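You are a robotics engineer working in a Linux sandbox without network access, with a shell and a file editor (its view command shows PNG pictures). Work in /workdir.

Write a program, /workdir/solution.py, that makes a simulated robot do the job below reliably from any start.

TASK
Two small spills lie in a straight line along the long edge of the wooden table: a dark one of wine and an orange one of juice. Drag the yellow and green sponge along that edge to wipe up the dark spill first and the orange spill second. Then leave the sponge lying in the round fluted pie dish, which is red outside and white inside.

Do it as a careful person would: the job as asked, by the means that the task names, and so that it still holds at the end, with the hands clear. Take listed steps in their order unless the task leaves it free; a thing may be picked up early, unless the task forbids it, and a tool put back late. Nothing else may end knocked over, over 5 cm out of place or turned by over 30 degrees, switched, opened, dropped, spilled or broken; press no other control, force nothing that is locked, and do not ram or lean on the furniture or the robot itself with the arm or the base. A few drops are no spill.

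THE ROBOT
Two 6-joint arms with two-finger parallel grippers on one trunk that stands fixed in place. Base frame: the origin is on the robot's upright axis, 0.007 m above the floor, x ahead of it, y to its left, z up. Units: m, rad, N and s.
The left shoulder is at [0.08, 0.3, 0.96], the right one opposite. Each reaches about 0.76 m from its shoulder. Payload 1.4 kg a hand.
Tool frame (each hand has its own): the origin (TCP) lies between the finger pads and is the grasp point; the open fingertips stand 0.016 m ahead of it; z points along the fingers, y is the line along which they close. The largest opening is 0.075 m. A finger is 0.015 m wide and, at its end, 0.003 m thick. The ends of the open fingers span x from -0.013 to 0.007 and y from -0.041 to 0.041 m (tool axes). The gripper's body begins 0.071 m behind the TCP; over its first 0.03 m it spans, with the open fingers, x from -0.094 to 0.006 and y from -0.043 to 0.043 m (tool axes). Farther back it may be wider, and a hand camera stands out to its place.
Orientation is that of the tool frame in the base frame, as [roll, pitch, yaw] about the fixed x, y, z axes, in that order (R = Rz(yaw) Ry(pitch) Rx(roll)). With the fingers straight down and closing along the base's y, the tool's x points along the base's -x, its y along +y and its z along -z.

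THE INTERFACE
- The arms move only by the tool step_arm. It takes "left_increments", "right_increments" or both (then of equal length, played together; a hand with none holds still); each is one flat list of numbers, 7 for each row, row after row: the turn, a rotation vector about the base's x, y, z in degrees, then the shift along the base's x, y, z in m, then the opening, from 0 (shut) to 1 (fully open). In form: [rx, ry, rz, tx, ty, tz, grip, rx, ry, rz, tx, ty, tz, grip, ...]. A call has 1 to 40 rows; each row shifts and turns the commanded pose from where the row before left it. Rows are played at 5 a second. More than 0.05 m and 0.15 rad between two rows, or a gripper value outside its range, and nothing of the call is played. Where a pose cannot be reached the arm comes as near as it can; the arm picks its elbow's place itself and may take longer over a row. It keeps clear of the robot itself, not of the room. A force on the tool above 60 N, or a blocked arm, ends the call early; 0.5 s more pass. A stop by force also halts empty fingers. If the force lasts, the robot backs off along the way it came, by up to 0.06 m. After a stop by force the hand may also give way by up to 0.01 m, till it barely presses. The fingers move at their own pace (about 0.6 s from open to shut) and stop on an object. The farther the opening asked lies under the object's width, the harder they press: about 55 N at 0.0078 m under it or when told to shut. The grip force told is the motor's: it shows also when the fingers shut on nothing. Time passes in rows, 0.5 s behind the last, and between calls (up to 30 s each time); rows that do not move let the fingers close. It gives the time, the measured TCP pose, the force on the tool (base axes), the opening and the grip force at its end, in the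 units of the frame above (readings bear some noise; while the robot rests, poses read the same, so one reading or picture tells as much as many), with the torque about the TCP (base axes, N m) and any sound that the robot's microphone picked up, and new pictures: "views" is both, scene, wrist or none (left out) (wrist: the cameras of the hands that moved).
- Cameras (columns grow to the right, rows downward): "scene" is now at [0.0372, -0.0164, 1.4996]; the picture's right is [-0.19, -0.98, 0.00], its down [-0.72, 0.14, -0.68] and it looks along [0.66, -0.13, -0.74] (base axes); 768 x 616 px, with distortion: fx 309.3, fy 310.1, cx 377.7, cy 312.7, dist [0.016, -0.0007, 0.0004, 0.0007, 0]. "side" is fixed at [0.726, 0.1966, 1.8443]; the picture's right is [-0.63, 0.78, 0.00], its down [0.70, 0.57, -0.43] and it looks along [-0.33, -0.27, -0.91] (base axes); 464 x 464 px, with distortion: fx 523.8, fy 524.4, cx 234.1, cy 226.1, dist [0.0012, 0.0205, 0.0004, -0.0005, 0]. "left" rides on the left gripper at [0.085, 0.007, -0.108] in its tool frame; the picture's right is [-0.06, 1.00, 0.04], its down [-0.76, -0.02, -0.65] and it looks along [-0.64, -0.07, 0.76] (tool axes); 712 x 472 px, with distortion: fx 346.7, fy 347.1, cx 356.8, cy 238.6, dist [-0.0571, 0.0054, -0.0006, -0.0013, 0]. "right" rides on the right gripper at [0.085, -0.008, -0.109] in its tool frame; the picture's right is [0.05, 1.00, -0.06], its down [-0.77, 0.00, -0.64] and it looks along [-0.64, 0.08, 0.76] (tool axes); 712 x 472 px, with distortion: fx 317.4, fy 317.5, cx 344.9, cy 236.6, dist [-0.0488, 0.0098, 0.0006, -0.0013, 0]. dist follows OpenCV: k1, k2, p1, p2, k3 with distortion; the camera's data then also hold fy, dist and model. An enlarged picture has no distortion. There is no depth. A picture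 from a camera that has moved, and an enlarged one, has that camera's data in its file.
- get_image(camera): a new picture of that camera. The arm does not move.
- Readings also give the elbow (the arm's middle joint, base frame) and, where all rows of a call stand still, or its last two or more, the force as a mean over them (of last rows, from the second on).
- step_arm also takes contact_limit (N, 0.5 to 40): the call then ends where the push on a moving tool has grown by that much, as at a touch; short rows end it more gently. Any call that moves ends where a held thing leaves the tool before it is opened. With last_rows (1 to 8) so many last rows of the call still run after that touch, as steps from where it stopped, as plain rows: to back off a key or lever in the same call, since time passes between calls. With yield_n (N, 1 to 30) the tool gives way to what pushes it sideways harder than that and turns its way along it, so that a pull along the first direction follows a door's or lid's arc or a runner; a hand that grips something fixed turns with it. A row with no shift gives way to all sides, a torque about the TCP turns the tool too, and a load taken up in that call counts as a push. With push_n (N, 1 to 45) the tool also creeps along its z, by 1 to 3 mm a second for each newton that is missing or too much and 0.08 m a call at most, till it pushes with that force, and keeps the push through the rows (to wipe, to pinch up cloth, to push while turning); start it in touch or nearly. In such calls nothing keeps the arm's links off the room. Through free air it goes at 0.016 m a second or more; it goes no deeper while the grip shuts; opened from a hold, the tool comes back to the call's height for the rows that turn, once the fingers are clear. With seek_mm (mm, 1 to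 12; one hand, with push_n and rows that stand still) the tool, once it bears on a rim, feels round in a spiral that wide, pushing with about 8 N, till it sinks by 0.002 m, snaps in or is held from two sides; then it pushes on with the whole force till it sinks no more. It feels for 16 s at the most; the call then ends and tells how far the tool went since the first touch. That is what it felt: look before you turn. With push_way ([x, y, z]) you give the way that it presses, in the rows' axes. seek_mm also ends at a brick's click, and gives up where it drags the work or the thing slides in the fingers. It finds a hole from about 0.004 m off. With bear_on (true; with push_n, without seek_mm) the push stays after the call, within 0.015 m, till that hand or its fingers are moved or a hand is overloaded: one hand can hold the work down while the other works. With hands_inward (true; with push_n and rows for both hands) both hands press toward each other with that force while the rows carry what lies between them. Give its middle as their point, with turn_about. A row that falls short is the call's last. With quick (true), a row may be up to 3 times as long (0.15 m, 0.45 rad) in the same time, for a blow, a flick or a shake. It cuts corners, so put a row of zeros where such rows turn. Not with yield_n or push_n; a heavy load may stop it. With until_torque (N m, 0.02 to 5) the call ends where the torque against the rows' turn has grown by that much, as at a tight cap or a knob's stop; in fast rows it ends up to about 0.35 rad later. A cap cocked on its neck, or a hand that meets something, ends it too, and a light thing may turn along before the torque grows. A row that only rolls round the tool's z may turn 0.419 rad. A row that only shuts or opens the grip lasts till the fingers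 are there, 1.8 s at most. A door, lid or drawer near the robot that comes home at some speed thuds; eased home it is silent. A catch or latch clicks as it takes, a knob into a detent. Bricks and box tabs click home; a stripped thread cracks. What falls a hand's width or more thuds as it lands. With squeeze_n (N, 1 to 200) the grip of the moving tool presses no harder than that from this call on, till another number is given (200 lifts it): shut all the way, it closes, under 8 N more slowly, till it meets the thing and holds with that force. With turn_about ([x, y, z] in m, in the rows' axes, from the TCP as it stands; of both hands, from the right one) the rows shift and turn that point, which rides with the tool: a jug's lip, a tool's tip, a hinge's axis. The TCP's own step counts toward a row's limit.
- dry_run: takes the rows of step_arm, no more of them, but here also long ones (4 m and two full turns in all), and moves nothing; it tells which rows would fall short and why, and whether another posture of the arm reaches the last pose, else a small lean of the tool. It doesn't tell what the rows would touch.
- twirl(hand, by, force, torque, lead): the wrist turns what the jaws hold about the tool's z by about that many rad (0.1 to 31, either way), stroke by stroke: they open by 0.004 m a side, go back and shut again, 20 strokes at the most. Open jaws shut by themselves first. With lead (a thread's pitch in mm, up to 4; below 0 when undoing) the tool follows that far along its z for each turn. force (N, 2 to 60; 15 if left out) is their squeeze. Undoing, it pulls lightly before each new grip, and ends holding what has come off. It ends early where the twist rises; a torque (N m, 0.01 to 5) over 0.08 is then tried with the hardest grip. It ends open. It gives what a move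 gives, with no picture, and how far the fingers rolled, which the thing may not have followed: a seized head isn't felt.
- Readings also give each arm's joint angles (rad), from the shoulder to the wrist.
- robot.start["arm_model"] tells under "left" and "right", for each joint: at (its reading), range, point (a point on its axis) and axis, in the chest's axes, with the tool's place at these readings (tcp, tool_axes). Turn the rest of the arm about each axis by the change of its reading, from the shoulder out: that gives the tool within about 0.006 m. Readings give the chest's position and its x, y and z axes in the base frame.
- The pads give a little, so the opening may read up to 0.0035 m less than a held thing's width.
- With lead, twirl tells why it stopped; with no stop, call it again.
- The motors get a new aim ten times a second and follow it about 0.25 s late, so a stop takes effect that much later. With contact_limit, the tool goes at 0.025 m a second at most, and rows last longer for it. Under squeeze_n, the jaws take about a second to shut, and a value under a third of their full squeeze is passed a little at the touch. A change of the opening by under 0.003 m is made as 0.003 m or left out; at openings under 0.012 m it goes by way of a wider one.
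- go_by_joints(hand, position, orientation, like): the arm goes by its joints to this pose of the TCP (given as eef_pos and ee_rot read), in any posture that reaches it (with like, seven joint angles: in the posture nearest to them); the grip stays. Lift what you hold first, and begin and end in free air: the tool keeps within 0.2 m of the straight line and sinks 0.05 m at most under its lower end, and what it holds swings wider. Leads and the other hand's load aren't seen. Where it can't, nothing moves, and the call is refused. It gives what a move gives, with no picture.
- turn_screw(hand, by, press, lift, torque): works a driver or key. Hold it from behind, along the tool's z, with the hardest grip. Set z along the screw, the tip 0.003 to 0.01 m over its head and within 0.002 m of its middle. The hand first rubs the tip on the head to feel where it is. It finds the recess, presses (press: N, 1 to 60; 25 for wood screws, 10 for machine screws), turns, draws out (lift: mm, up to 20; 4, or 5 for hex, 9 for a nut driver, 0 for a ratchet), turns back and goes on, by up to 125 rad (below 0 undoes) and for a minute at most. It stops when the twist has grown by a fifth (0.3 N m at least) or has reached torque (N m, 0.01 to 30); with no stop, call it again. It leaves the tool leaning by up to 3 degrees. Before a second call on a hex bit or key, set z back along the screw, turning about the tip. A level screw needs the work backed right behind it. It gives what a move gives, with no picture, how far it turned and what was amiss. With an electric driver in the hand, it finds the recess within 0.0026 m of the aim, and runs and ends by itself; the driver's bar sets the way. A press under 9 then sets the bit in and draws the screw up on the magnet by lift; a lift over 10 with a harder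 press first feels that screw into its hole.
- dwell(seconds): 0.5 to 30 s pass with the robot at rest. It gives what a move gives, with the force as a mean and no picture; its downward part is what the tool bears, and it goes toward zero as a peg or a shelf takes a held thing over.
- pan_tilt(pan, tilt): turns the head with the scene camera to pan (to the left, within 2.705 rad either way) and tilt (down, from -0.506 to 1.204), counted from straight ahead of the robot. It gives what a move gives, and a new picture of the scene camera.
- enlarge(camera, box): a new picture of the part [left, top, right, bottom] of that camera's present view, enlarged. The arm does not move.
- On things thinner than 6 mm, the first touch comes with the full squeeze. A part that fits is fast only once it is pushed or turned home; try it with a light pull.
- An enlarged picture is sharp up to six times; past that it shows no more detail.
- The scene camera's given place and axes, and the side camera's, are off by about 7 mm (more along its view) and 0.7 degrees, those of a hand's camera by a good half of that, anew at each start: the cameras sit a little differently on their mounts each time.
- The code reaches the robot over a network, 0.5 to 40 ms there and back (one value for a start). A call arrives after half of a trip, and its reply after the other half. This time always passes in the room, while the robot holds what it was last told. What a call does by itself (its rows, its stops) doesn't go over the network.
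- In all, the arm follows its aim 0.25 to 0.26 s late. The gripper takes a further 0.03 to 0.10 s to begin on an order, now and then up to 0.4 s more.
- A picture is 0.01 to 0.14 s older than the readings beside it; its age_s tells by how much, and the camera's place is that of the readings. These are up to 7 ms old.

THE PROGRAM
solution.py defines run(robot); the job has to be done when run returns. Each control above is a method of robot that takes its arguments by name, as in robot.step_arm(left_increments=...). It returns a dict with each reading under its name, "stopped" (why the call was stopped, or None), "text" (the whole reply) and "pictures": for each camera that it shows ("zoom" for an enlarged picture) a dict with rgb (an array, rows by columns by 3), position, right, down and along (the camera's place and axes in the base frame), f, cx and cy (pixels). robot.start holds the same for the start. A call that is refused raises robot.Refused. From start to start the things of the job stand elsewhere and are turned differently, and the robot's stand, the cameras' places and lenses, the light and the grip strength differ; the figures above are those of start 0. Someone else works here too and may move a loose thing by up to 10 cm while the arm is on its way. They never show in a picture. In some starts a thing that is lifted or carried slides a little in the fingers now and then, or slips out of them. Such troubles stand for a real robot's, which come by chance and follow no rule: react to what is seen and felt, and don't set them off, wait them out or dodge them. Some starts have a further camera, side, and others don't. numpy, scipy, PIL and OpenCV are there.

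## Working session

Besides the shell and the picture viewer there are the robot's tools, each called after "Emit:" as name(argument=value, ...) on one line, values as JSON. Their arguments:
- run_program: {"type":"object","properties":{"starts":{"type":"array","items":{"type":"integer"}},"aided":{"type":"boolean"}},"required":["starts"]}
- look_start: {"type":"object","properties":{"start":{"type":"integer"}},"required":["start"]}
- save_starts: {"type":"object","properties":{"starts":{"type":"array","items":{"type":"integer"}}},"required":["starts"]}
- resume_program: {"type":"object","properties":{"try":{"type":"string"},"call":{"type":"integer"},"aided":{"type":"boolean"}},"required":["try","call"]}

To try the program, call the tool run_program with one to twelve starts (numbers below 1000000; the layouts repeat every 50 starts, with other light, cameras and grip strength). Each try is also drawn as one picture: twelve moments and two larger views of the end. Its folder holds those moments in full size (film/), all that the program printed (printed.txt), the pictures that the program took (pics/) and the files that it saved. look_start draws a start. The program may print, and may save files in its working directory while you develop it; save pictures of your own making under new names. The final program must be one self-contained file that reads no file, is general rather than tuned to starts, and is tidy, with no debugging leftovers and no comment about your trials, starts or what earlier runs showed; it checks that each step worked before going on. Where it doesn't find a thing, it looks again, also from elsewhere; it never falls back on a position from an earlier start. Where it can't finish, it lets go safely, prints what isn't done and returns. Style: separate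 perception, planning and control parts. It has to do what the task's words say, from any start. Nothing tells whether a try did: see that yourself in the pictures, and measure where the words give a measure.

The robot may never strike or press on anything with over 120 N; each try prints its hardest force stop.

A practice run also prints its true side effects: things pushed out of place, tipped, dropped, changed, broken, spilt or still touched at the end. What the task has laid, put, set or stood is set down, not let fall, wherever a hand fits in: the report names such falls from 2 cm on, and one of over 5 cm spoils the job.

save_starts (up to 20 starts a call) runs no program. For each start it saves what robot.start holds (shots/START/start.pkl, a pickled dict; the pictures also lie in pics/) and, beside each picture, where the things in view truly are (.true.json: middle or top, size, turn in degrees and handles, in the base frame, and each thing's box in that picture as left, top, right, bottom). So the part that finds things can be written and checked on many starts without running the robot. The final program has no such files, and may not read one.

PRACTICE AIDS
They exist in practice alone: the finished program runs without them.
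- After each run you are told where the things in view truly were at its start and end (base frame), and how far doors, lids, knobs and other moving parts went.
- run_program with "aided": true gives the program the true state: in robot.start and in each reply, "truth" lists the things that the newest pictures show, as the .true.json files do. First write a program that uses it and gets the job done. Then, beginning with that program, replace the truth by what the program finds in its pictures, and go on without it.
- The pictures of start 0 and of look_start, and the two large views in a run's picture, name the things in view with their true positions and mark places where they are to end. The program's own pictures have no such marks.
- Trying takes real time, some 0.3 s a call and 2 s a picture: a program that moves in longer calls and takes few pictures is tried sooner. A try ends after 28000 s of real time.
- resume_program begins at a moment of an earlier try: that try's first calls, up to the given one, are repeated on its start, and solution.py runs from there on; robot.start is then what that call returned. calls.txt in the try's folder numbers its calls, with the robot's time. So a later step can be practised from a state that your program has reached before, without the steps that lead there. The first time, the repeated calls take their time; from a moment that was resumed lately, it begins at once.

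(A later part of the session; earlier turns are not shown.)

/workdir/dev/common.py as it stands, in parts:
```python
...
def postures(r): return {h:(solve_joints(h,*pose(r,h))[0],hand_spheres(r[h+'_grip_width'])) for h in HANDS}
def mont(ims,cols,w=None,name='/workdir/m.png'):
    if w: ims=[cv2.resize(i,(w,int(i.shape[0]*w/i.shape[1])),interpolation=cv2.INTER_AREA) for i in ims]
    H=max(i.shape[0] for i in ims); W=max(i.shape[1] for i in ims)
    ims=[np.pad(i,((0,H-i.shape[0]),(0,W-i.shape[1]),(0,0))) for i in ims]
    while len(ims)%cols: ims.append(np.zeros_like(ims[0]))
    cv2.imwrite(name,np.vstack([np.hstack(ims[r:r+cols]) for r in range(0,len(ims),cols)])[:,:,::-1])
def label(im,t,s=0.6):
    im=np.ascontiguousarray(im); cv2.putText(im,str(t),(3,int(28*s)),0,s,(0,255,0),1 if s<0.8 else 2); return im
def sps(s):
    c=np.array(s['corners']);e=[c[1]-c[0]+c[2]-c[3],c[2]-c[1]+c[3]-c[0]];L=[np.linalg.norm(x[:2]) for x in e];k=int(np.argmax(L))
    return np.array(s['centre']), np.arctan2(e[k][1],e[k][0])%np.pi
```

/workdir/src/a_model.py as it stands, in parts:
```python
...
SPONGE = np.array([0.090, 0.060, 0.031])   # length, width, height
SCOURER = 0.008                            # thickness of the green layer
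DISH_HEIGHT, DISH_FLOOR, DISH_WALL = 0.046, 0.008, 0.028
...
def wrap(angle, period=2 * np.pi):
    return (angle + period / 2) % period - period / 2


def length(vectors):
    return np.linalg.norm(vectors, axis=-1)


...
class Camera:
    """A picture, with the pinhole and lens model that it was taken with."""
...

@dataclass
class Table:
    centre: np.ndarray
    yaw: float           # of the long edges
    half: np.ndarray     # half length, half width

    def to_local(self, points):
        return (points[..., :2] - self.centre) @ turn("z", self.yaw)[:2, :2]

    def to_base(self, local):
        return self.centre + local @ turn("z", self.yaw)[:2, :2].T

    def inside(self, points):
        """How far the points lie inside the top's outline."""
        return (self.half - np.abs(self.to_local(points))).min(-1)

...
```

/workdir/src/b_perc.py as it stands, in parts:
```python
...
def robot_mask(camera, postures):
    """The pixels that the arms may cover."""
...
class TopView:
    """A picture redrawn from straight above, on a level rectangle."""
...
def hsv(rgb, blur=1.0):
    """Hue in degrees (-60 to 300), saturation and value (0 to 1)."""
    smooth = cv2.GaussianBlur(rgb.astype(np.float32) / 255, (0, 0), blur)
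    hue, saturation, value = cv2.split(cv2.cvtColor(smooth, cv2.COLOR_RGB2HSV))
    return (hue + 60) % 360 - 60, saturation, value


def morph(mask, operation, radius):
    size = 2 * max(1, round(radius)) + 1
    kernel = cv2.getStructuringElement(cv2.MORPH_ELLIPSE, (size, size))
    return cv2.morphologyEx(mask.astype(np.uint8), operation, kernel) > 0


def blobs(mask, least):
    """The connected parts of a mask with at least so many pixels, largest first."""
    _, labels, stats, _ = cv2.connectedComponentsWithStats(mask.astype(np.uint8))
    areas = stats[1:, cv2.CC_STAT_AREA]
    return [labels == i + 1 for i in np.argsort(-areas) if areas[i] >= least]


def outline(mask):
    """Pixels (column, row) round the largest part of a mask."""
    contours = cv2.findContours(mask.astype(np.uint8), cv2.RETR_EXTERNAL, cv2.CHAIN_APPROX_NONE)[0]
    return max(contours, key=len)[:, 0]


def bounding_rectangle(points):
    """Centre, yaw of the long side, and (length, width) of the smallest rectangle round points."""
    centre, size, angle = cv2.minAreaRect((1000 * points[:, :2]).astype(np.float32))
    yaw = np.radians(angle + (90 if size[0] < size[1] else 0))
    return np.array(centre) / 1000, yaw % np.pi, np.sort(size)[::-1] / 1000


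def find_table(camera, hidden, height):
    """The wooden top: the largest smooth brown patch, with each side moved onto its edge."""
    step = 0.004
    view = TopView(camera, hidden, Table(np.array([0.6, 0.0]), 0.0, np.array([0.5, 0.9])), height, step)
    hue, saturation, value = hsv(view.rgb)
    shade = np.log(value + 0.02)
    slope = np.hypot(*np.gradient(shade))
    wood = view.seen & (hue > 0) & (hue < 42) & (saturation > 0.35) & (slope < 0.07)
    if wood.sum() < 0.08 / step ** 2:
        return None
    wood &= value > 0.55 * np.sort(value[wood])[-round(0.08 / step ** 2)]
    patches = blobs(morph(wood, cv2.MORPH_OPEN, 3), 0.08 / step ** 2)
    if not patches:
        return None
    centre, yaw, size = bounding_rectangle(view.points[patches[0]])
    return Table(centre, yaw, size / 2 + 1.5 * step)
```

Emit:
run_program(starts=[20,21,22,23,24,25,26,27,28,29,30,31], aided=true)

```text
start 20: the program ran to its end; ended at 4 s after 3 calls; force stops 0; side effects: sponge was laid on the spill, not wiped over it; picture: runs/009_start20/film.png
truly, at the start (base frame, m): sponge middle [0.603, -0.155, 0.922]; pie dish middle [0.66, 0.085, 0.928], turned -98.0 degrees; wine glass middle [0.525, 0.305, 0.958], turned 147.0 degrees; wine glass middle [0.638, -0.284, 0.958], turned 119.0 degrees
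truly, at the end (base frame, m): sponge middle [0.603, -0.155, 0.922]; pie dish middle [0.66, 0.085, 0.928], turned -98.0 degrees; wine glass middle [0.525, 0.305, 0.958], turned 147.0 degrees

start 21: the program ran to its end; ended at 4 s after 3 calls; force stops 0; side effects: sponge was laid on the spill, not wiped over it; picture: runs/009_start21/film.png
truly, at the start (base frame, m): sponge middle [0.589, -0.043, 0.923]; pie dish middle [0.639, 0.231, 0.93], turned -149.0 degrees; wine glass middle [0.482, 0.441, 0.959], turned 149.0 degrees; wine glass middle [0.686, -0.11, 0.959], turned 137.0 degrees
truly, at the end (base frame, m): sponge middle [0.589, -0.043, 0.923]; pie dish middle [0.639, 0.231, 0.93], turned -149.0 degrees; wine glass middle [0.482, 0.441, 0.959], turned 149.0 degrees

start 22: the program ran to its end; ended at 4 s after 3 calls; force stops 0; side effects: sponge was laid on the spill, not wiped over it; picture: runs/009_start22/film.png
truly, at the start (base frame, m): sponge middle [0.561, -0.029, 0.911]; pie dish middle [0.623, 0.23, 0.919], turned 91.0 degrees; wine glass middle [0.48, 0.469, 0.948], turned 45.0 degrees; wine glass middle [0.609, -0.14, 0.948], turned 152.0 degrees
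truly, at the end (base frame, m): sponge middle [0.561, -0.029, 0.911]; pie dish middle [0.623, 0.23, 0.919], turned 91.0 degrees; wine glass middle [0.48, 0.469, 0.948], turned 45.0 degrees

start 23: the program ran to its end; ended at 4 s after 3 calls; force stops 0; side effects: sponge was laid on the spill, not wiped over it; picture: runs/009_start23/film.png
truly, at the start (base frame, m): sponge middle [0.51, -0.075, 0.922]; pie dish middle [0.638, 0.148, 0.927], turned -1.0 degrees; wine glass middle [0.49, 0.392, 0.958], turned 92.0 degrees; wine glass middle [0.584, -0.191, 0.958], turned 122.0 degrees
truly, at the end (base frame, m): sponge middle [0.51, -0.075, 0.922]; pie dish middle [0.638, 0.148, 0.927], turned -1.0 degrees; wine glass middle [0.49, 0.392, 0.958], turned 92.0 degrees

start 24: the program ran to its end; ended at 4 s after 3 calls; force stops 0; side effects: sponge was laid on the spill, not wiped over it; picture: runs/009_start24/film.png
truly, at the start (base frame, m): sponge middle [0.399, 0.057, 0.908]; pie dish middle [0.468, -0.215, 0.915], turned 89.0 degrees; wine glass middle [0.509, 0.204, 0.944], turned -90.0 degrees; wine glass middle [0.627, -0.379, 0.944], turned -83.0 degrees
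truly, at the end (base frame, m): sponge middle [0.399, 0.057, 0.908]; pie dish middle [0.468, -0.215, 0.915], turned 89.0 degrees; wine glass middle [0.509, 0.204, 0.944], turned -90.0 degrees

start 25: the program ran to its end; ended at 4 s after 3 calls; force stops 0; side effects: sponge was laid on the spill, not wiped over it; picture: runs/009_start25/film.png
truly, at the start (base frame, m): sponge middle [0.515, -0.205, 0.926]; pie dish middle [0.673, 0.163, 0.931], turned -85.0 degrees; wine glass middle [0.544, 0.409, 0.962], turned 93.0 degrees; wine glass middle [0.645, -0.205, 0.962], turned 81.0 degrees
truly, at the end (base frame, m): sponge middle [0.515, -0.205, 0.926]; pie dish middle [0.673, 0.163, 0.931], turned -85.0 degrees; wine glass middle [0.544, 0.409, 0.962], turned 93.0 degrees

start 26: the program ran to its end; ended at 4 s after 3 calls; force stops 0; side effects: sponge was laid on the spill, not wiped over it; picture: runs/009_start26/film.png
truly, at the start (base frame, m): sponge middle [0.717, -0.109, 0.924]; pie dish middle [0.681, 0.124, 0.93], turned 60.0 degrees; wine glass middle [0.611, 0.356, 0.96], turned 53.0 degrees; wine glass middle [0.697, -0.265, 0.96], turned 94.0 degrees
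truly, at the end (base frame, m): sponge middle [0.717, -0.109, 0.924]; pie dish middle [0.681, 0.124, 0.93], turned 60.0 degrees; wine glass middle [0.611, 0.356, 0.96], turned 53.0 degrees

start 27: the program ran to its end; ended at 4 s after 3 calls; force stops 0; side effects: sponge was laid on the spill, not wiped over it; picture: runs/009_start27/film.png
truly, at the start (base frame, m): sponge middle [0.639, -0.201, 0.919]; pie dish middle [0.649, 0.087, 0.926], turned 159.0 degrees; wine glass middle [0.492, 0.355, 0.955], turned 134.0 degrees; wine glass middle [0.541, -0.26, 0.955], turned 103.0 degrees
truly, at the end (base frame, m): sponge middle [0.639, -0.201, 0.919]; pie dish middle [0.649, 0.087, 0.926], turned 159.0 degrees; wine glass middle [0.492, 0.355, 0.955], turned 134.0 degrees; wine glass middle [0.541, -0.26, 0.955], turned 103.0 degrees

start 28: the program ran to its end; ended at 4 s after 3 calls; force stops 0; side effects: sponge was laid on the spill, not wiped over it; picture: runs/009_start28/film.png
truly, at the start (base frame, m): sponge middle [0.697, -0.155, 0.914]; pie dish middle [0.652, 0.102, 0.922], turned 8.0 degrees; wine glass middle [0.555, 0.315, 0.95], turned 33.0 degrees; wine glass middle [0.647, -0.286, 0.95], turned 75.0 degrees
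truly, at the end (base frame, m): sponge middle [0.697, -0.155, 0.914]; pie dish middle [0.652, 0.102, 0.922], turned 8.0 degrees; wine glass middle [0.555, 0.315, 0.95], turned 33.0 degrees

start 29: the program ran to its end; ended at 4 s after 3 calls; force stops 0; side effects: sponge was laid on the spill, not wiped over it; picture: runs/009_start29/film.png
truly, at the start (base frame, m): sponge middle [0.652, -0.125, 0.921]; pie dish middle [0.676, 0.119, 0.926], turned 168.0 degrees; wine glass middle [0.48, 0.362, 0.957], turned 98.0 degrees; wine glass middle [0.585, -0.227, 0.957], turned 94.0 degrees
truly, at the end (base frame, m): sponge middle [0.652, -0.125, 0.921]; pie dish middle [0.676, 0.119, 0.926], turned 168.0 degrees; wine glass middle [0.48, 0.362, 0.957], turned 98.0 degrees

start 30: the program ran to its end; ended at 4 s after 3 calls; force stops 0; side effects: sponge was laid on the spill, not wiped over it; picture: runs/009_start30/film.png
truly, at the start (base frame, m): sponge middle [0.427, 0.121, 0.91]; pie dish middle [0.505, -0.082, 0.916], turned 93.0 degrees; wine glass middle [0.471, 0.321, 0.946], turned -60.0 degrees; wine glass middle [0.64, -0.252, 0.946], turned -68.0 degrees
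truly, at the end (base frame, m): sponge middle [0.427, 0.121, 0.91]; pie dish middle [0.505, -0.082, 0.916], turned 93.0 degrees; wine glass middle [0.471, 0.321, 0.946], turned -60.0 degrees

start 31: the program ran to its end; ended at 4 s after 3 calls; force stops 0; side effects: sponge was laid on the spill, not wiped over it; picture: runs/009_start31/film.png
truly, at the start (base frame, m): sponge middle [0.384, 0.268, 0.916]; pie dish middle [0.506, -0.031, 0.923], turned -7.0 degrees; wine glass middle [0.44, 0.4, 0.952], turned -47.0 degrees; wine glass middle [0.687, -0.156, 0.952], turned -25.0 degrees
truly, at the end (base frame, m): sponge middle [0.384, 0.268, 0.916]; pie dish middle [0.506, -0.031, 0.923], turned -7.0 degrees; wine glass middle [0.44, 0.4, 0.952], turned -47.0 degrees
```

Emit:
run_program(starts=[32,33,34,35,36,37,38,39,80,81,74,56], aided=true)

```text
start 32: the program ran to its end; ended at 4 s after 3 calls; force stops 0; side effects: sponge was laid on the spill, not wiped over it; picture: runs/010_start32/film.png
truly, at the start (base frame, m): sponge middle [0.544, -0.053, 0.913]; pie dish middle [0.627, 0.152, 0.918], turned -174.0 degrees; wine glass middle [0.515, 0.328, 0.949], turned 58.0 degrees; wine glass middle [0.586, -0.273, 0.949], turned 70.0 degrees
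truly, at the end (base frame, m): sponge middle [0.544, -0.053, 0.913]; pie dish middle [0.627, 0.152, 0.918], turned -174.0 degrees; wine glass middle [0.515, 0.328, 0.949], turned 58.0 degrees

start 33: the program ran to its end; ended at 4 s after 3 calls; force stops 0; side effects: sponge was laid on the spill, not wiped over it; picture: runs/010_start33/film.png
truly, at the start (base frame, m): sponge middle [0.487, -0.127, 0.918]; pie dish middle [0.625, 0.214, 0.923], turned 104.0 degrees; wine glass middle [0.586, -0.198, 0.954], turned 73.0 degrees; wine glass middle [0.535, 0.464, 0.954], turned 83.0 degrees
truly, at the end (base frame, m): sponge middle [0.487, -0.127, 0.918]; pie dish middle [0.625, 0.214, 0.923], turned 104.0 degrees; wine glass middle [0.535, 0.464, 0.954], turned 83.0 degrees

start 34: the program ran to its end; ended at 4 s after 3 calls; force stops 0; side effects: sponge was laid on the spill, not wiped over it; picture: runs/010_start34/film.png
truly, at the start (base frame, m): sponge middle [0.664, -0.088, 0.911]; pie dish middle [0.707, 0.114, 0.918], turned 178.0 degrees; wine glass middle [0.593, 0.418, 0.947], turned 91.0 degrees; wine glass middle [0.666, -0.187, 0.947], turned 100.0 degrees
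truly, at the end (base frame, m): sponge middle [0.664, -0.088, 0.911]; pie dish middle [0.707, 0.114, 0.918], turned 178.0 degrees; wine glass middle [0.593, 0.418, 0.947], turned 91.0 degrees

start 35: the program ran to its end; ended at 4 s after 3 calls; force stops 0; side effects: sponge was laid on the spill, not wiped over it; picture: runs/010_start35/film.png
truly, at the start (base frame, m): sponge middle [0.64, -0.093, 0.923]; pie dish middle [0.655, 0.115, 0.93], turned 75.0 degrees; wine glass middle [0.555, 0.352, 0.959], turned 62.0 degrees; wine glass middle [0.593, -0.263, 0.959], turned 66.0 degrees
truly, at the end (base frame, m): sponge middle [0.64, -0.093, 0.923]; pie dish middle [0.655, 0.115, 0.93], turned 75.0 degrees; wine glass middle [0.555, 0.352, 0.959], turned 62.0 degrees

start 36: the program ran to its end; ended at 4 s after 3 calls; force stops 0; side effects: sponge was laid on the spill, not wiped over it; picture: runs/010_start36/film.png
truly, at the start (base frame, m): sponge middle [0.56, 0.018, 0.913]; pie dish middle [0.644, 0.221, 0.92], turned 175.0 degrees; wine glass middle [0.479, 0.473, 0.95], turned 42.0 degrees; wine glass middle [0.669, -0.181, 0.95], turned 145.0 degrees
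truly, at the end (base frame, m): sponge middle [0.56, 0.018, 0.913]; pie dish middle [0.644, 0.221, 0.92], turned 175.0 degrees; wine glass middle [0.479, 0.473, 0.95], turned 42.0 degrees

start 37: the program ran to its end; ended at 4 s after 3 calls; force stops 0; side effects: sponge was laid on the spill, not wiped over it; picture: runs/010_start37/film.png
truly, at the start (base frame, m): sponge middle [0.577, -0.027, 0.915]; pie dish middle [0.649, 0.169, 0.921], turned 178.0 degrees; wine glass middle [0.535, 0.446, 0.951], turned 62.0 degrees; wine glass middle [0.612, -0.208, 0.951], turned 99.0 degrees
truly, at the end (base frame, m): sponge middle [0.577, -0.027, 0.915]; pie dish middle [0.649, 0.169, 0.921], turned 178.0 degrees; wine glass middle [0.535, 0.446, 0.951], turned 62.0 degrees

start 38: the program ran to its end; ended at 4 s after 3 calls; force stops 0; side effects: sponge was laid on the spill, not wiped over it; picture: runs/010_start38/film.png
truly, at the start (base frame, m): sponge middle [0.596, -0.25, 0.919]; pie dish middle [0.638, -0.009, 0.926], turned 71.0 degrees; wine glass middle [0.49, 0.145, 0.955], turned 134.0 degrees; wine glass middle [0.551, -0.398, 0.955], turned 90.0 degrees
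truly, at the end (base frame, m): sponge middle [0.596, -0.25, 0.919]; pie dish middle [0.638, -0.009, 0.926], turned 71.0 degrees; wine glass middle [0.551, -0.398, 0.955], turned 90.0 degrees

start 39: the program ran to its end; ended at 4 s after 3 calls; force stops 0; side effects: sponge was laid on the spill, not wiped over it; picture: runs/010_start39/film.png
truly, at the start (base frame, m): sponge middle [0.599, -0.068, 0.912]; pie dish middle [0.589, 0.247, 0.919], turned -16.0 degrees; wine glass middle [0.494, 0.432, 0.948], turned 139.0 degrees; wine glass middle [0.649, -0.167, 0.948], turned 97.0 degrees
truly, at the end (base frame, m): sponge middle [0.599, -0.068, 0.912]; pie dish middle [0.589, 0.247, 0.919], turned -16.0 degrees; wine glass middle [0.494, 0.432, 0.948], turned 139.0 degrees

start 80: the program ran to its end; ended at 4 s after 3 calls; force stops 0; side effects: sponge was laid on the spill, not wiped over it; picture: runs/010_start80/film.png
truly, at the start (base frame, m): sponge middle [0.427, 0.121, 0.91]; pie dish middle [0.505, -0.082, 0.916], turned 93.0 degrees; wine glass middle [0.471, 0.321, 0.946], turned -60.0 degrees; wine glass middle [0.64, -0.252, 0.946], turned -68.0 degrees
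truly, at the end (base frame, m): sponge middle [0.427, 0.121, 0.91]; pie dish middle [0.505, -0.082, 0.916], turned 93.0 degrees; wine glass middle [0.471, 0.321, 0.946], turned -60.0 degrees

start 81: the program ran to its end; ended at 4 s after 3 calls; force stops 0; side effects: sponge was laid on the spill, not wiped over it; picture: runs/010_start81/film.png
truly, at the start (base frame, m): sponge middle [0.384, 0.268, 0.916]; pie dish middle [0.506, -0.031, 0.923], turned -7.0 degrees; wine glass middle [0.44, 0.4, 0.952], turned -47.0 degrees; wine glass middle [0.687, -0.156, 0.952], turned -25.0 degrees
truly, at the end (base frame, m): sponge middle [0.384, 0.268, 0.916]; pie dish middle [0.506, -0.031, 0.923], turned -7.0 degrees; wine glass middle [0.44, 0.4, 0.952], turned -47.0 degrees

start 74: the program ran to its end; ended at 4 s after 3 calls; force stops 0; side effects: sponge was laid on the spill, not wiped over it; picture: runs/010_start74/film.png
truly, at the start (base frame, m): sponge middle [0.399, 0.057, 0.908]; pie dish middle [0.468, -0.215, 0.915], turned 89.0 degrees; wine glass middle [0.509, 0.204, 0.944], turned -90.0 degrees; wine glass middle [0.627, -0.379, 0.944], turned -83.0 degrees
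truly, at the end (base frame, m): sponge middle [0.399, 0.057, 0.908]; pie dish middle [0.468, -0.215, 0.915], turned 89.0 degrees; wine glass middle [0.509, 0.204, 0.944], turned -90.0 degrees

start 56: the program ran to its end; ended at 4 s after 3 calls; force stops 0; side effects: sponge was laid on the spill, not wiped over it; picture: runs/010_start56/film.png
truly, at the start (base frame, m): sponge middle [0.609, 0.137, 0.922]; pie dish middle [0.413, -0.187, 0.928], turned 77.0 degrees; wine glass middle [0.5, 0.186, 0.958], turned -72.0 degrees; wine glass middle [0.532, -0.351, 0.958], turned -100.0 degrees
truly, at the end (base frame, m): sponge middle [0.609, 0.137, 0.922]; pie dish middle [0.413, -0.187, 0.928], turned 77.0 degrees; wine glass middle [0.532, -0.351, 0.958], turned -100.0 degrees
```

```bash
cd /workdir; mkdir -p data; for d in runs/007_* runs/008_* runs/009_* runs/010_*; do n=${d##*start}; cp $d/data.pkl data/$n.pkl; done; rm data/2.pkl data/3.pkl data/7.pkl data/8.pkl
cat >> dev/common.py <<'EOF'
def dataset():
    for n in sorted(int(f.split('/')[-1][:-4]) for f in glob.glob('/workdir/data/*.pkl')):
        yield n,pickle.load(open(f'/workdir/data/{n}.pkl','rb'))
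def truth(d):
    t=d['start_truth']; dish=[x for x in t if x['name']=='pie dish'][0]
    return dict(z=dish['foot_top_z'][0],dish=dish,sponge=sps([x for x in t if x['name']=='sponge'][0]),glasses=np.array([x['centre'][:2] for x in t if x['name']=='wine glass']))
EOF
cat > dev/t4.py <<'EOF'
from common import *
ims=[]
for n,d in dataset():
    c=Camera(d['spills']['pictures']['zoom']); ims.append(label(c.rgb[130:480,60:700],n,1.5))
mont(ims,5,320)
EOF
python3 dev/t4.py
```

```text
(no output)
```

View /workdir/m.png

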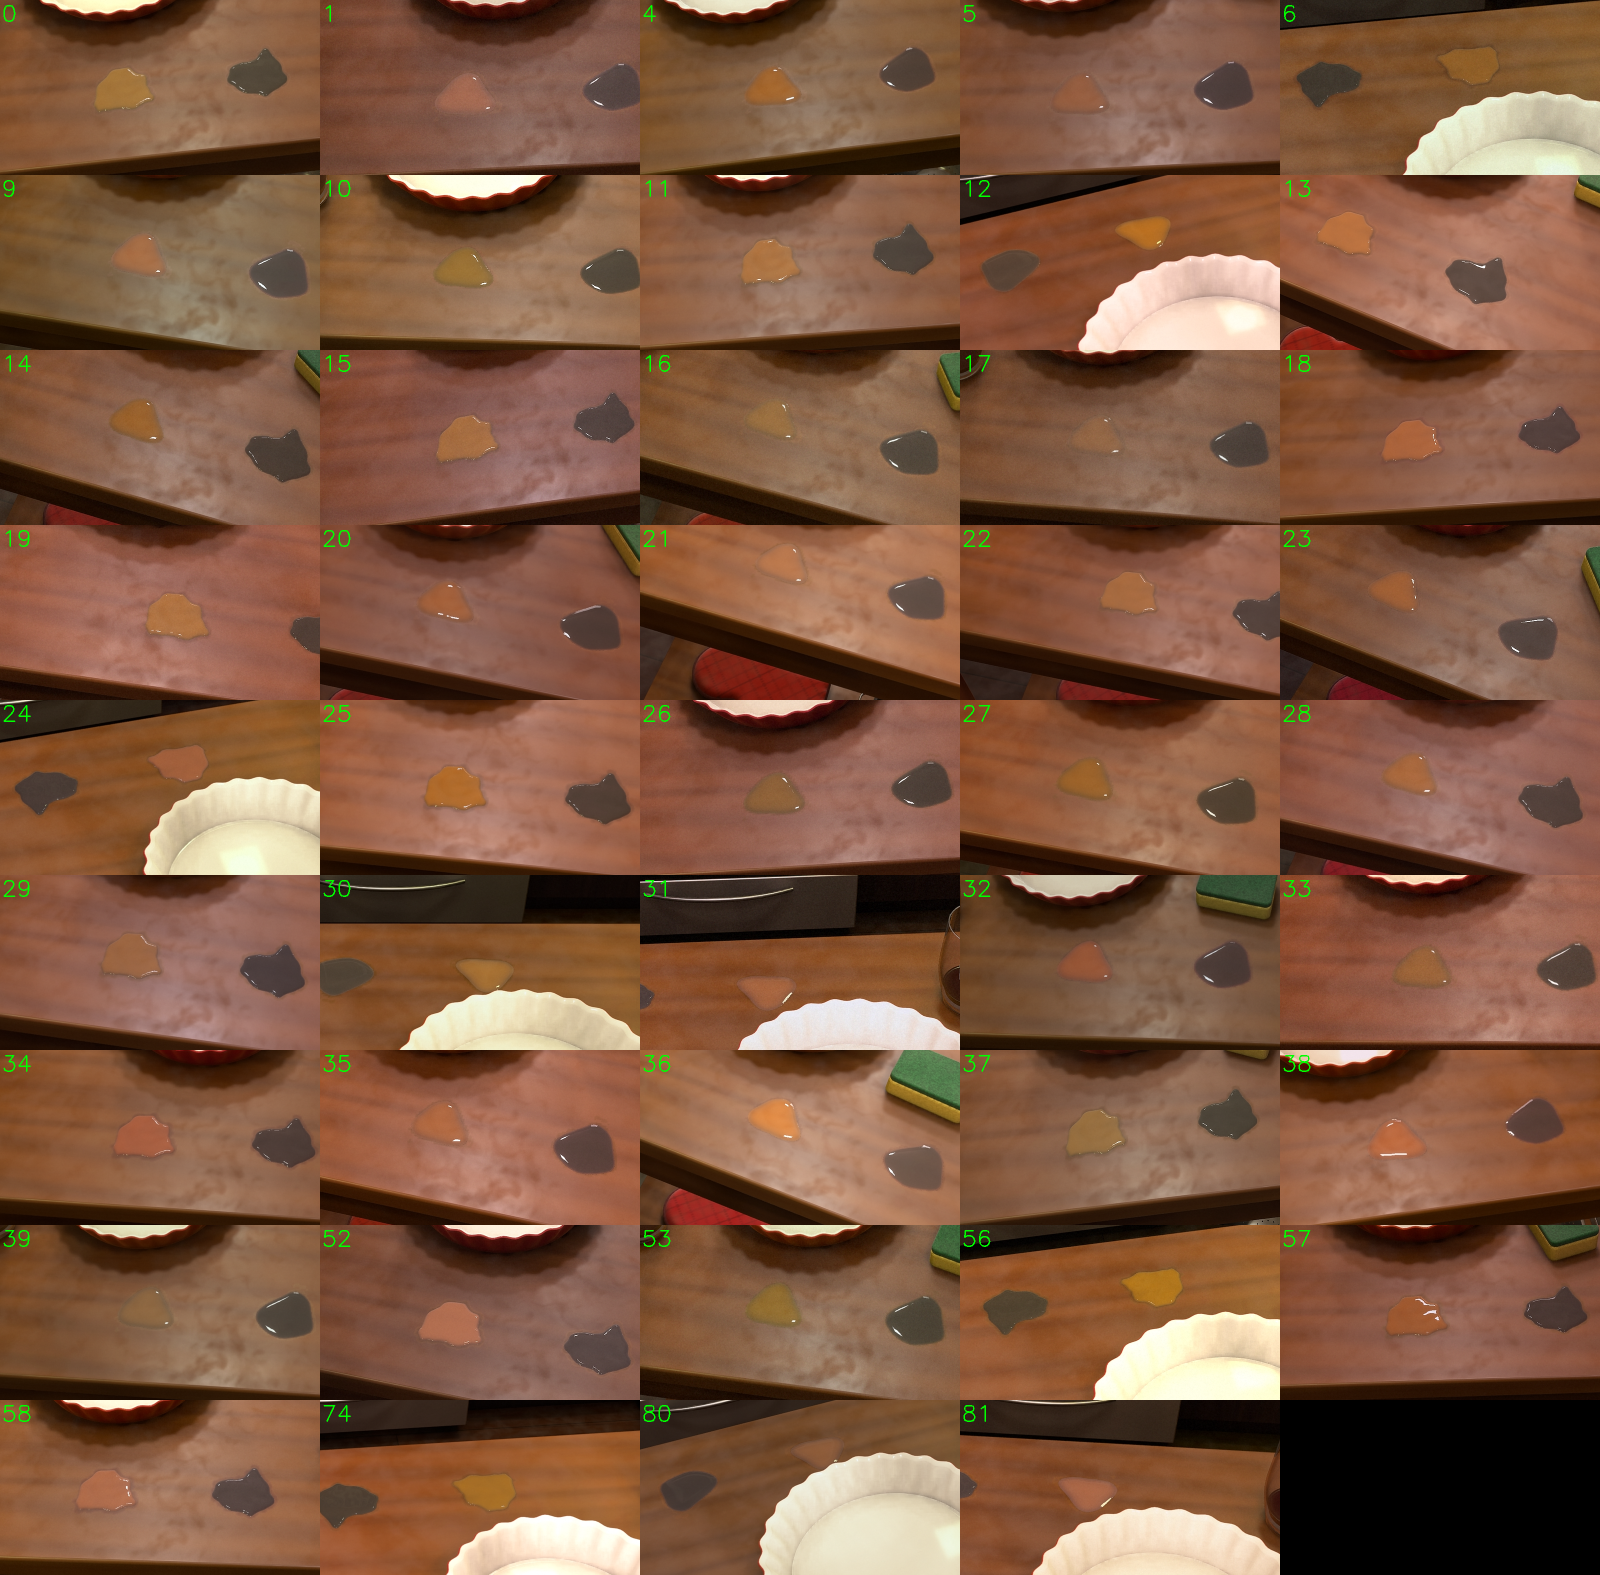

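```bash
cd /workdir; python3 - <<'EOF'
s=open('src/b_perc.py').read()
s=s[:s.index('def find_table')]
s+='''def find_table(camera, hidden, height):
    """The wooden top: the largest smooth brown patch, with each side moved onto its edge."""
    step = 0.004
    view = TopView(camera, hidden, Table(np.array([0.6, 0.0]), 0.0, np.array([0.45, 0.9])), height, step)
    hue, saturation, value = hsv(view.rgb)
    chroma = saturation * value
    slope = np.hypot(*np.gradient(np.log(value + 0.02)))
    wood = view.seen & (hue > -8) & (hue < 45) & (saturation > 0.3) & (slope < 0.07)
    least = round(0.08 / step ** 2)
    if wood.sum() < least:
        return None
    wood &= chroma > 0.55 * np.sort(chroma[wood])[-least]
    patches = blobs(morph(wood, cv2.MORPH_OPEN, 3), least)
    if not patches:
        return None
    centre, yaw, size = bounding_rectangle(view.points[patches[0]])
    fits = [snap_to_edges(camera, hidden, Table(centre, yaw + change, size / 2 + 0.15), height)
            for change in np.radians(np.arange(-8, 8.1, 0.5))]
    table = max(fits, key=lambda fit: fit[0])[1]
    return table if table.half[0] > 1.3 * table.half[1] > 0.2 else None


def snap_to_edges(camera, hidden, area, height):
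    """The four lines within an area where the brown ends most sharply, and their sharpness."""
    view = TopView(camera, hidden, area, height, 0.003)
    _, saturation, value = hsv(view.rgb)
    strength, sides = 0.0, []
    for axis, half in zip((1, 0), area.half):
        rise = (np.gradient(saturation * value, axis=axis) * view.seen).sum(1 - axis)
        middle = len(rise) // 2
        first, last = rise[:middle].argmax(), middle + rise[middle:].argmin()
        strength += rise[first] - rise[last]
        sides.append(np.array([first, last]) * view.step - half)
    return strength, Table(area.to_base(np.mean(sides, 1)), area.yaw, np.ptp(sides, axis=1) / 2)


def fit_circle(points):
    def misfit(circle):
        return length(points - circle[:2]) - circle[2]

    linear = np.linalg.lstsq(np.c_[2 * points, np.ones(len(points))], length(points) ** 2, rcond=None)[0]
    guess = np.r_[linear[:2], np.sqrt(linear[2] + linear[:2] @ linear[:2])]
    fit = optimize.least_squares(misfit, guess, loss="cauchy", f_scale=0.003)
    return fit.x[:2], fit.x[2], np.abs(fit.fun) < 0.006


def find_dish(camera, hidden, table, height):
    """The pie dish: a large pale patch whose outline is a circle at the height of the rim."""
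    view = TopView(camera, hidden, replace(table, half=table.half + 0.08), height + DISH_HEIGHT, 0.002)
    pale = cv2.GaussianBlur(view.rgb[..., 1], (0, 0), 1.0)
    top = view.seen & (table.inside(view.points) > 0)
    if not top.any():
        return None
    wood, white = np.percentile(pale[top], [40, 97])
    certain = morph(view.seen, cv2.MORPH_ERODE, 3)
    for patch in blobs(morph(view.seen & (pale > 0.55 * wood + 0.45 * white), cv2.MORPH_OPEN, 2), 2000):
        columns, rows = outline(patch).T
        rim = view.points[rows, columns][certain[rows, columns]]
        if len(rim) < 100:
            continue
        centre, radius, on_circle = fit_circle(rim)
        if 0.09 < radius < 0.17 and on_circle.mean() > 0.6 and on_circle.sum() * view.step > 2.2 * radius:
            return Dish(centre, radius + 0.002)
    return None


def sponge_colours(rgb):
    """Masks of the green scourer and of the yellow foam."""
    hue, saturation, value = hsv(rgb)
    green = (hue > 72) & (hue < 185) & (saturation > 0.16) & (saturation * value > 0.03)
    yellow = (hue > 38) & (hue <= 72) & (saturation > 0.45) & (value > 0.12)
    return morph(green, cv2.MORPH_OPEN, 2), morph(yellow, cv2.MORPH_OPEN, 2)


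def find_sponge(camera, hidden, table, height):
    """The sponge, from the outline of its green layer."""
    view = TopView(camera, hidden, replace(table, half=table.half + 0.04), height + SPONGE[2] - SCOURER / 2, 0.001)
    green, _ = sponge_colours(view.rgb)
    for patch in blobs(green & view.seen, 3000):
        centre, yaw, size = bounding_rectangle(view.points[patch])
        if np.abs(size - SPONGE[:2] - 0.003).max() < 0.014 and table.inside(centre) > -0.01:
            return Sponge(centre, yaw), size
    return None
'''
open('src/b_perc.py','w').write(s)
open('src/a_model.py','a').write('''

@dataclass
class Dish:
    centre: np.ndarray
    radius: float


@dataclass
class Sponge:
    centre: np.ndarray
    yaw: float           # of the long sides
''')
EOF
cat > dev/t5.py <<'EOF'
from common import *
ims=[];ims2=[]
for n,d in dataset():
    t=truth(d); z=t['z']; P=postures(d['scene'])
    c=Camera(d['scene']['pictures']['scene']); T=find_table(c,robot_mask(c,P),z)
    c=Camera(d['table']['pictures']['zoom']); m=robot_mask(c,P); D=find_dish(c,m,T,z); S,sz=find_sponge(c,m,T,z)
    print(n,(2000*T.half).round(),'dish',((D.centre-t['dish']['centre'][:2])*1000).round(),round(D.radius*1000-t['dish']['size'][0]*500),'sp',((S.centre-t['sponge'][0][:2])*1000).round(),round(np.degrees(wrap(S.yaw-t['sponge'][1],np.pi))),(sz*1000).round(),T.to_local(D.centre).round(2))
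    if n in (0,6,15,17,21,30,31,39,80,14,9,52): ims.append(label(c.rgb[110:500],n,1))
    c=Camera(d['spills']['pictures']['zoom']); m=robot_mask(c,P); sg=-np.sign(T.to_local(D.centre)[1])
    v=TopView(c,m,Table(T.to_base(np.array([0,sg*0.12])),T.yaw,np.array([0.2,0.07])),z,0.001)
    if n in (0,1,16,17,39,80,31,21):
        f=cv2.GaussianBlur((v.rgb/255.).astype(np.float32)**2.2,(0,0),1.5)
        a=np.log(np.maximum(f[...,0]-f[...,2],0.005)); b=(f[...,1]-f[...,2])/np.maximum(f[...,0]-f[...,2],0.02); e=np.log(f[...,2]+0.005)
        o=[x-ndimage.median_filter(x,(1,151),mode='reflect') for x in (a,b,e)]
        ims2.append(np.hstack([v.rgb]+[np.repeat(np.clip(128+k*x,0,255).astype(np.uint8)[...,None],3,2) for x,k in zip(o,(250,1000,150))]))
mont(ims,3,560); mont(ims2,1,name='/workdir/m2.png')
EOF
python3 dev/t5.py
```

```text
0 [792. 426.] dish [-9. -8.] -2 sp [-1. -2.] 0 [92. 64.] [ 0.05 -0.09]
1 [828. 450.] dish [13. 15.] 6 sp [4. 5.] -1 [98. 66.] [ 0.01 -0.1 ]
4 [780. 420.] dish [-13. -10.] -4 sp [-8. -1.] 0 [98. 65.] [ 0.08 -0.07]
5 [807. 444.] dish [ 5. -4.] 3 sp [11. -6.] 0 [98. 64.] [ 0.07 -0.11]
6 [807. 453.] dish [ 7. -3.] 2 sp [7. 0.] 0 [98. 66.] [-0.07  0.09]
9 [798. 432.] dish [  1. -13.] 0 sp [  5. -12.] 0 [95. 69.] [ 0.06 -0.1 ]
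10 [810. 441.] dish [12.  0.] 3 sp [ 9. -2.] 0 [98. 64.] [ 0.05 -0.07]
11 [795. 426.] dish [-12.  -1.] -1 sp [-12.   2.] 0 [97. 64.] [ 0.05 -0.09]
12 [795. 456.] dish [8. 3.] 0 sp [13.  1.] -1 [93. 65.] [-0.05  0.1 ]Traceback (most recent call last):
  File "/workdir/dev/t5.py", line 6, in <module>
    c=Camera(d['table']['pictures']['zoom']); m=robot_mask(c,P); D=find_dish(c,m,T,z); S,sz=find_sponge(c,m,T,z)
                                                                   ~~~~~~~~~^^^^^^^^^
  File "/tmp/sol.py", line 309, in find_dish
    view = TopView(camera, hidden, replace(table, half=table.half + 0.08), height + DISH_HEIGHT, 0.002)
                                                       ^^^^^^^^^^
AttributeError: 'NoneType' object has no attribute 'half'
```

View /workdir/m.png

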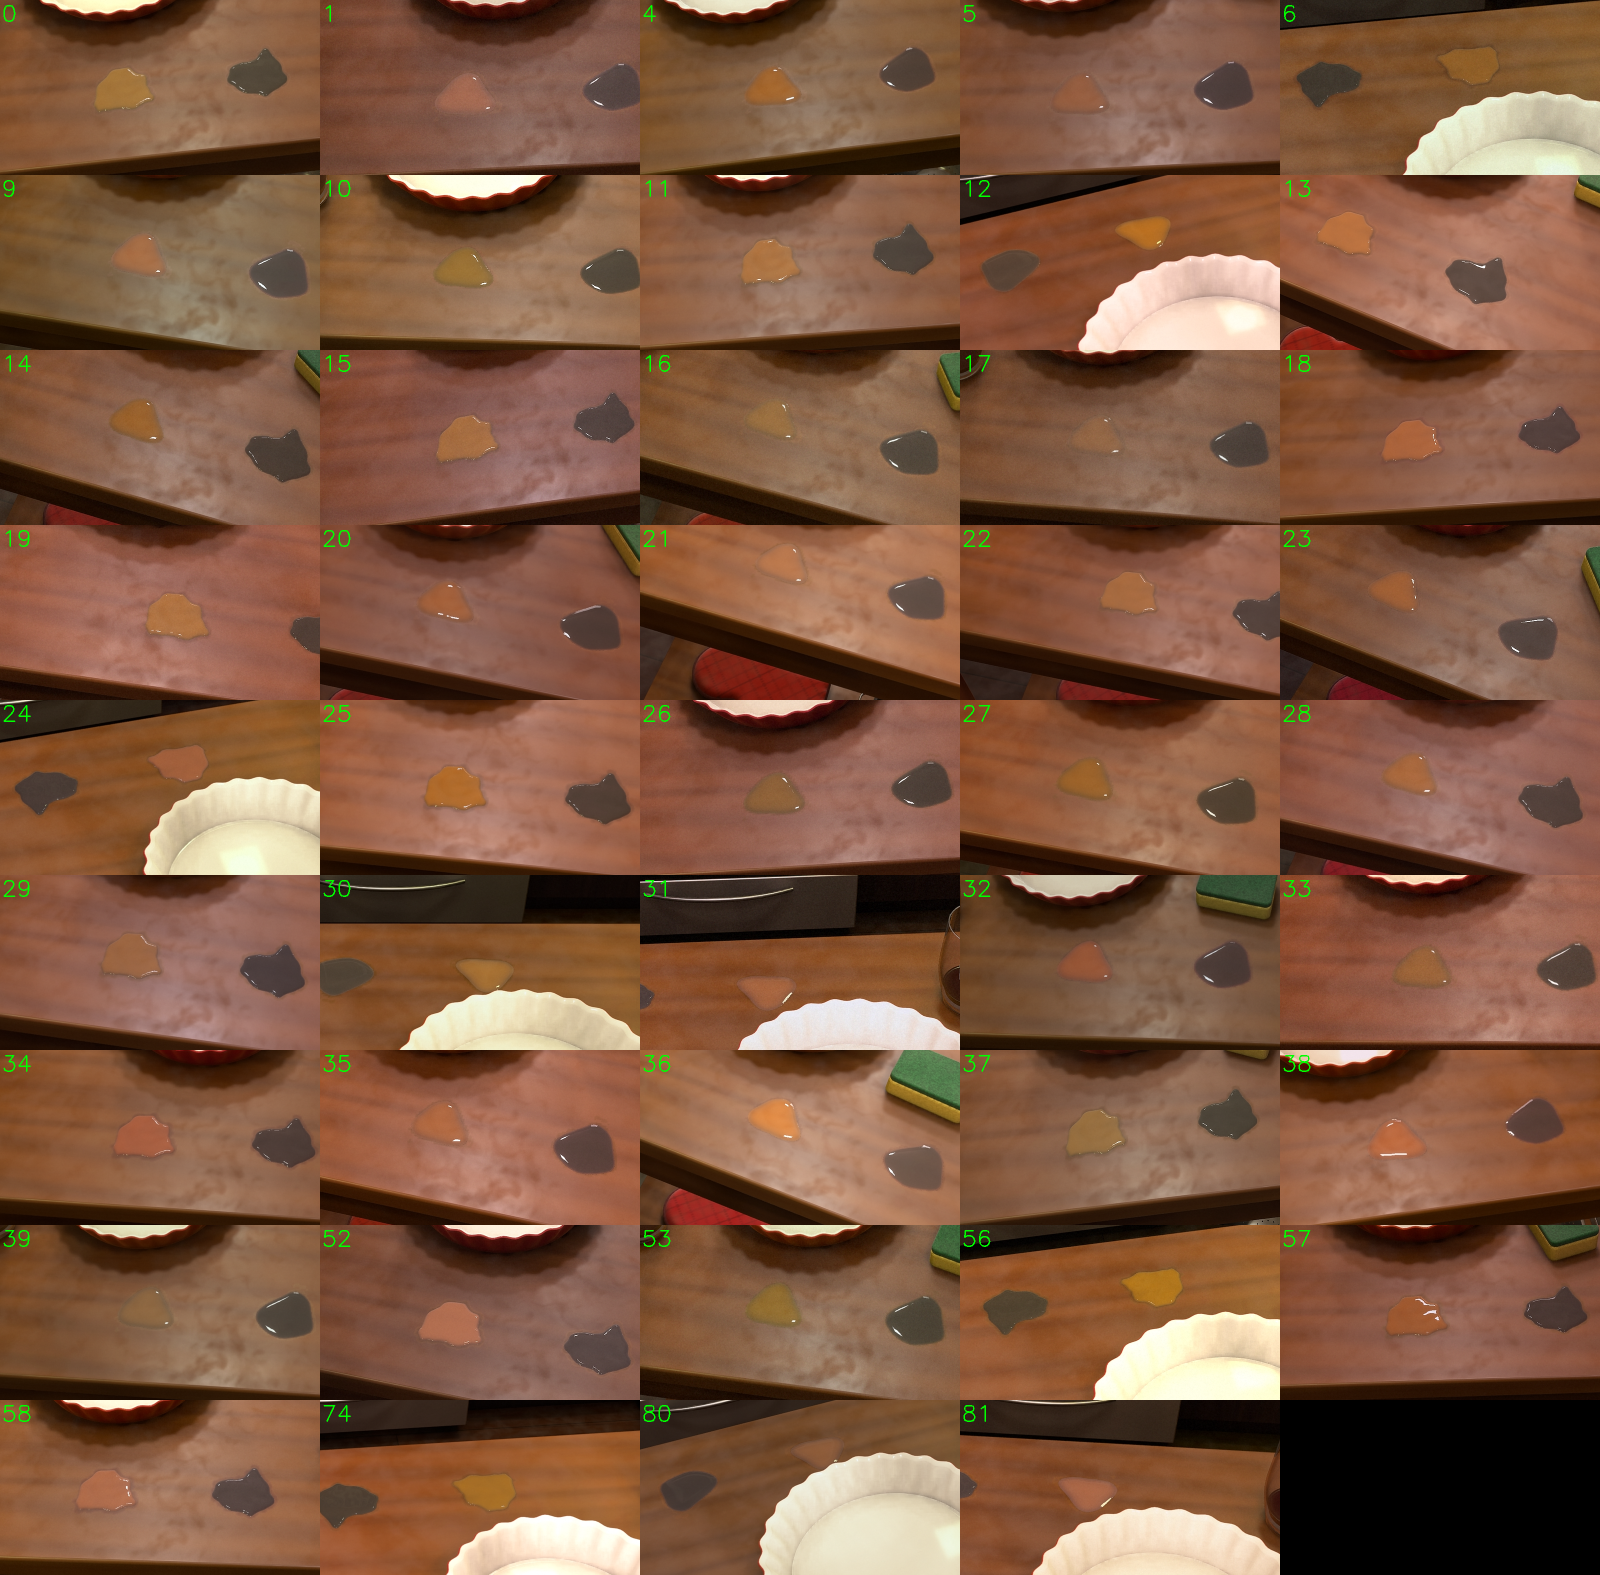

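View /workdir/m2.png

```text
The path /workdir/m2.png does not exist. Please provide a valid path.
```

```bash
cd /workdir; cat > dev/t6.py <<'EOF'
from common import *
orig=sol.bounding_rectangle
def br(p):
    r=orig(p); last.append(r); return r
sol.bounding_rectangle=br
for n,d in dataset():
    last=[]
    t=truth(d); z=t['z']; P=postures(d['scene'])
    c=Camera(d['scene']['pictures']['scene']); T=find_table(c,robot_mask(c,P),z)
    if T is None or abs(T.half[0]-0.4)>0.02 or abs(T.half[1]-0.217)>0.014 or abs(last[0][2][0]-0.79)>0.06 or abs(last[0][2][1]-0.42)>0.04: print(n,last,T)
EOF
python3 dev/t6.py
```

```text
13 [(array([0.52012128, 0.25438705]), np.float64(1.4645314056107728), array([0.60679779, 0.24204028]))] None
19 [] None
21 [(array([0.49756058, 0.33431415]), np.float64(1.6588037057770084), array([0.49642422, 0.29180746]))] None
22 [] None
30 [(array([ 0.55216003, -0.00603693]), np.float64(1.6661583746671553), array([0.78220367, 0.45562473]))] Table(centre=array([ 0.55641489, -0.00522996]), yaw=np.float64(1.6661583746671553), half=array([0.3975, 0.2325]))
31 [(array([0.49111932, 0.16198112]), np.float64(1.6588037057770084), array([0.63189795, 0.50509644]))] None
37 [(array([0.5757428 , 0.02156494]), np.float64(1.6805233157842314), array([0.50666339, 0.41946213]))] None
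52 [(array([0.61063507, 0.16802887]), np.float64(1.6162196018214516), array([0.81588483, 0.40667102]))] Table(centre=array([0.54873642, 0.16076829]), yaw=np.float64(1.6162196018214516), half=array([0.4095, 0.2715]))
58 [] None
74 [] None
81 [(array([0.53968317, 0.11916833]), np.float64(1.6704649807883007), array([0.72876526, 0.46169727]))] Table(centre=array([0.5462347 , 0.08529567]), yaw=np.float64(1.6791916270482723), half=array([0.405, 0.234]))
```

```bash
cd /workdir; cat > dev/t7.py <<'EOF'
from common import *
ims=[]
for n,d in dataset():
    if n not in (13,19,22,31,52,74): continue
    t=truth(d); z=t['z']; P=postures(d['scene'])
    c=Camera(d['scene']['pictures']['scene']); m=robot_mask(c,P)
    view = TopView(c, m, Table(np.array([0.6, 0.0]), -np.pi/2, np.array([0.8, 0.4])), z, 0.004)
    hue, saturation, value = hsv(view.rgb)
    slope = np.hypot(*np.gradient(np.log(value + 0.02)))
    k=np.stack([(hue > -8) & (hue < 45),(saturation > 0.3),(slope < 0.07)],-1)*view.seen[...,None]*255
    ims.append(np.hstack([view.rgb,k.astype(np.uint8),np.repeat(np.clip(saturation*value*600,0,255)[...,None],3,2).astype(np.uint8)])[::-1])
mont(ims,1,1000)
EOF
python3 dev/t7.py
```

```text
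(no output)
```

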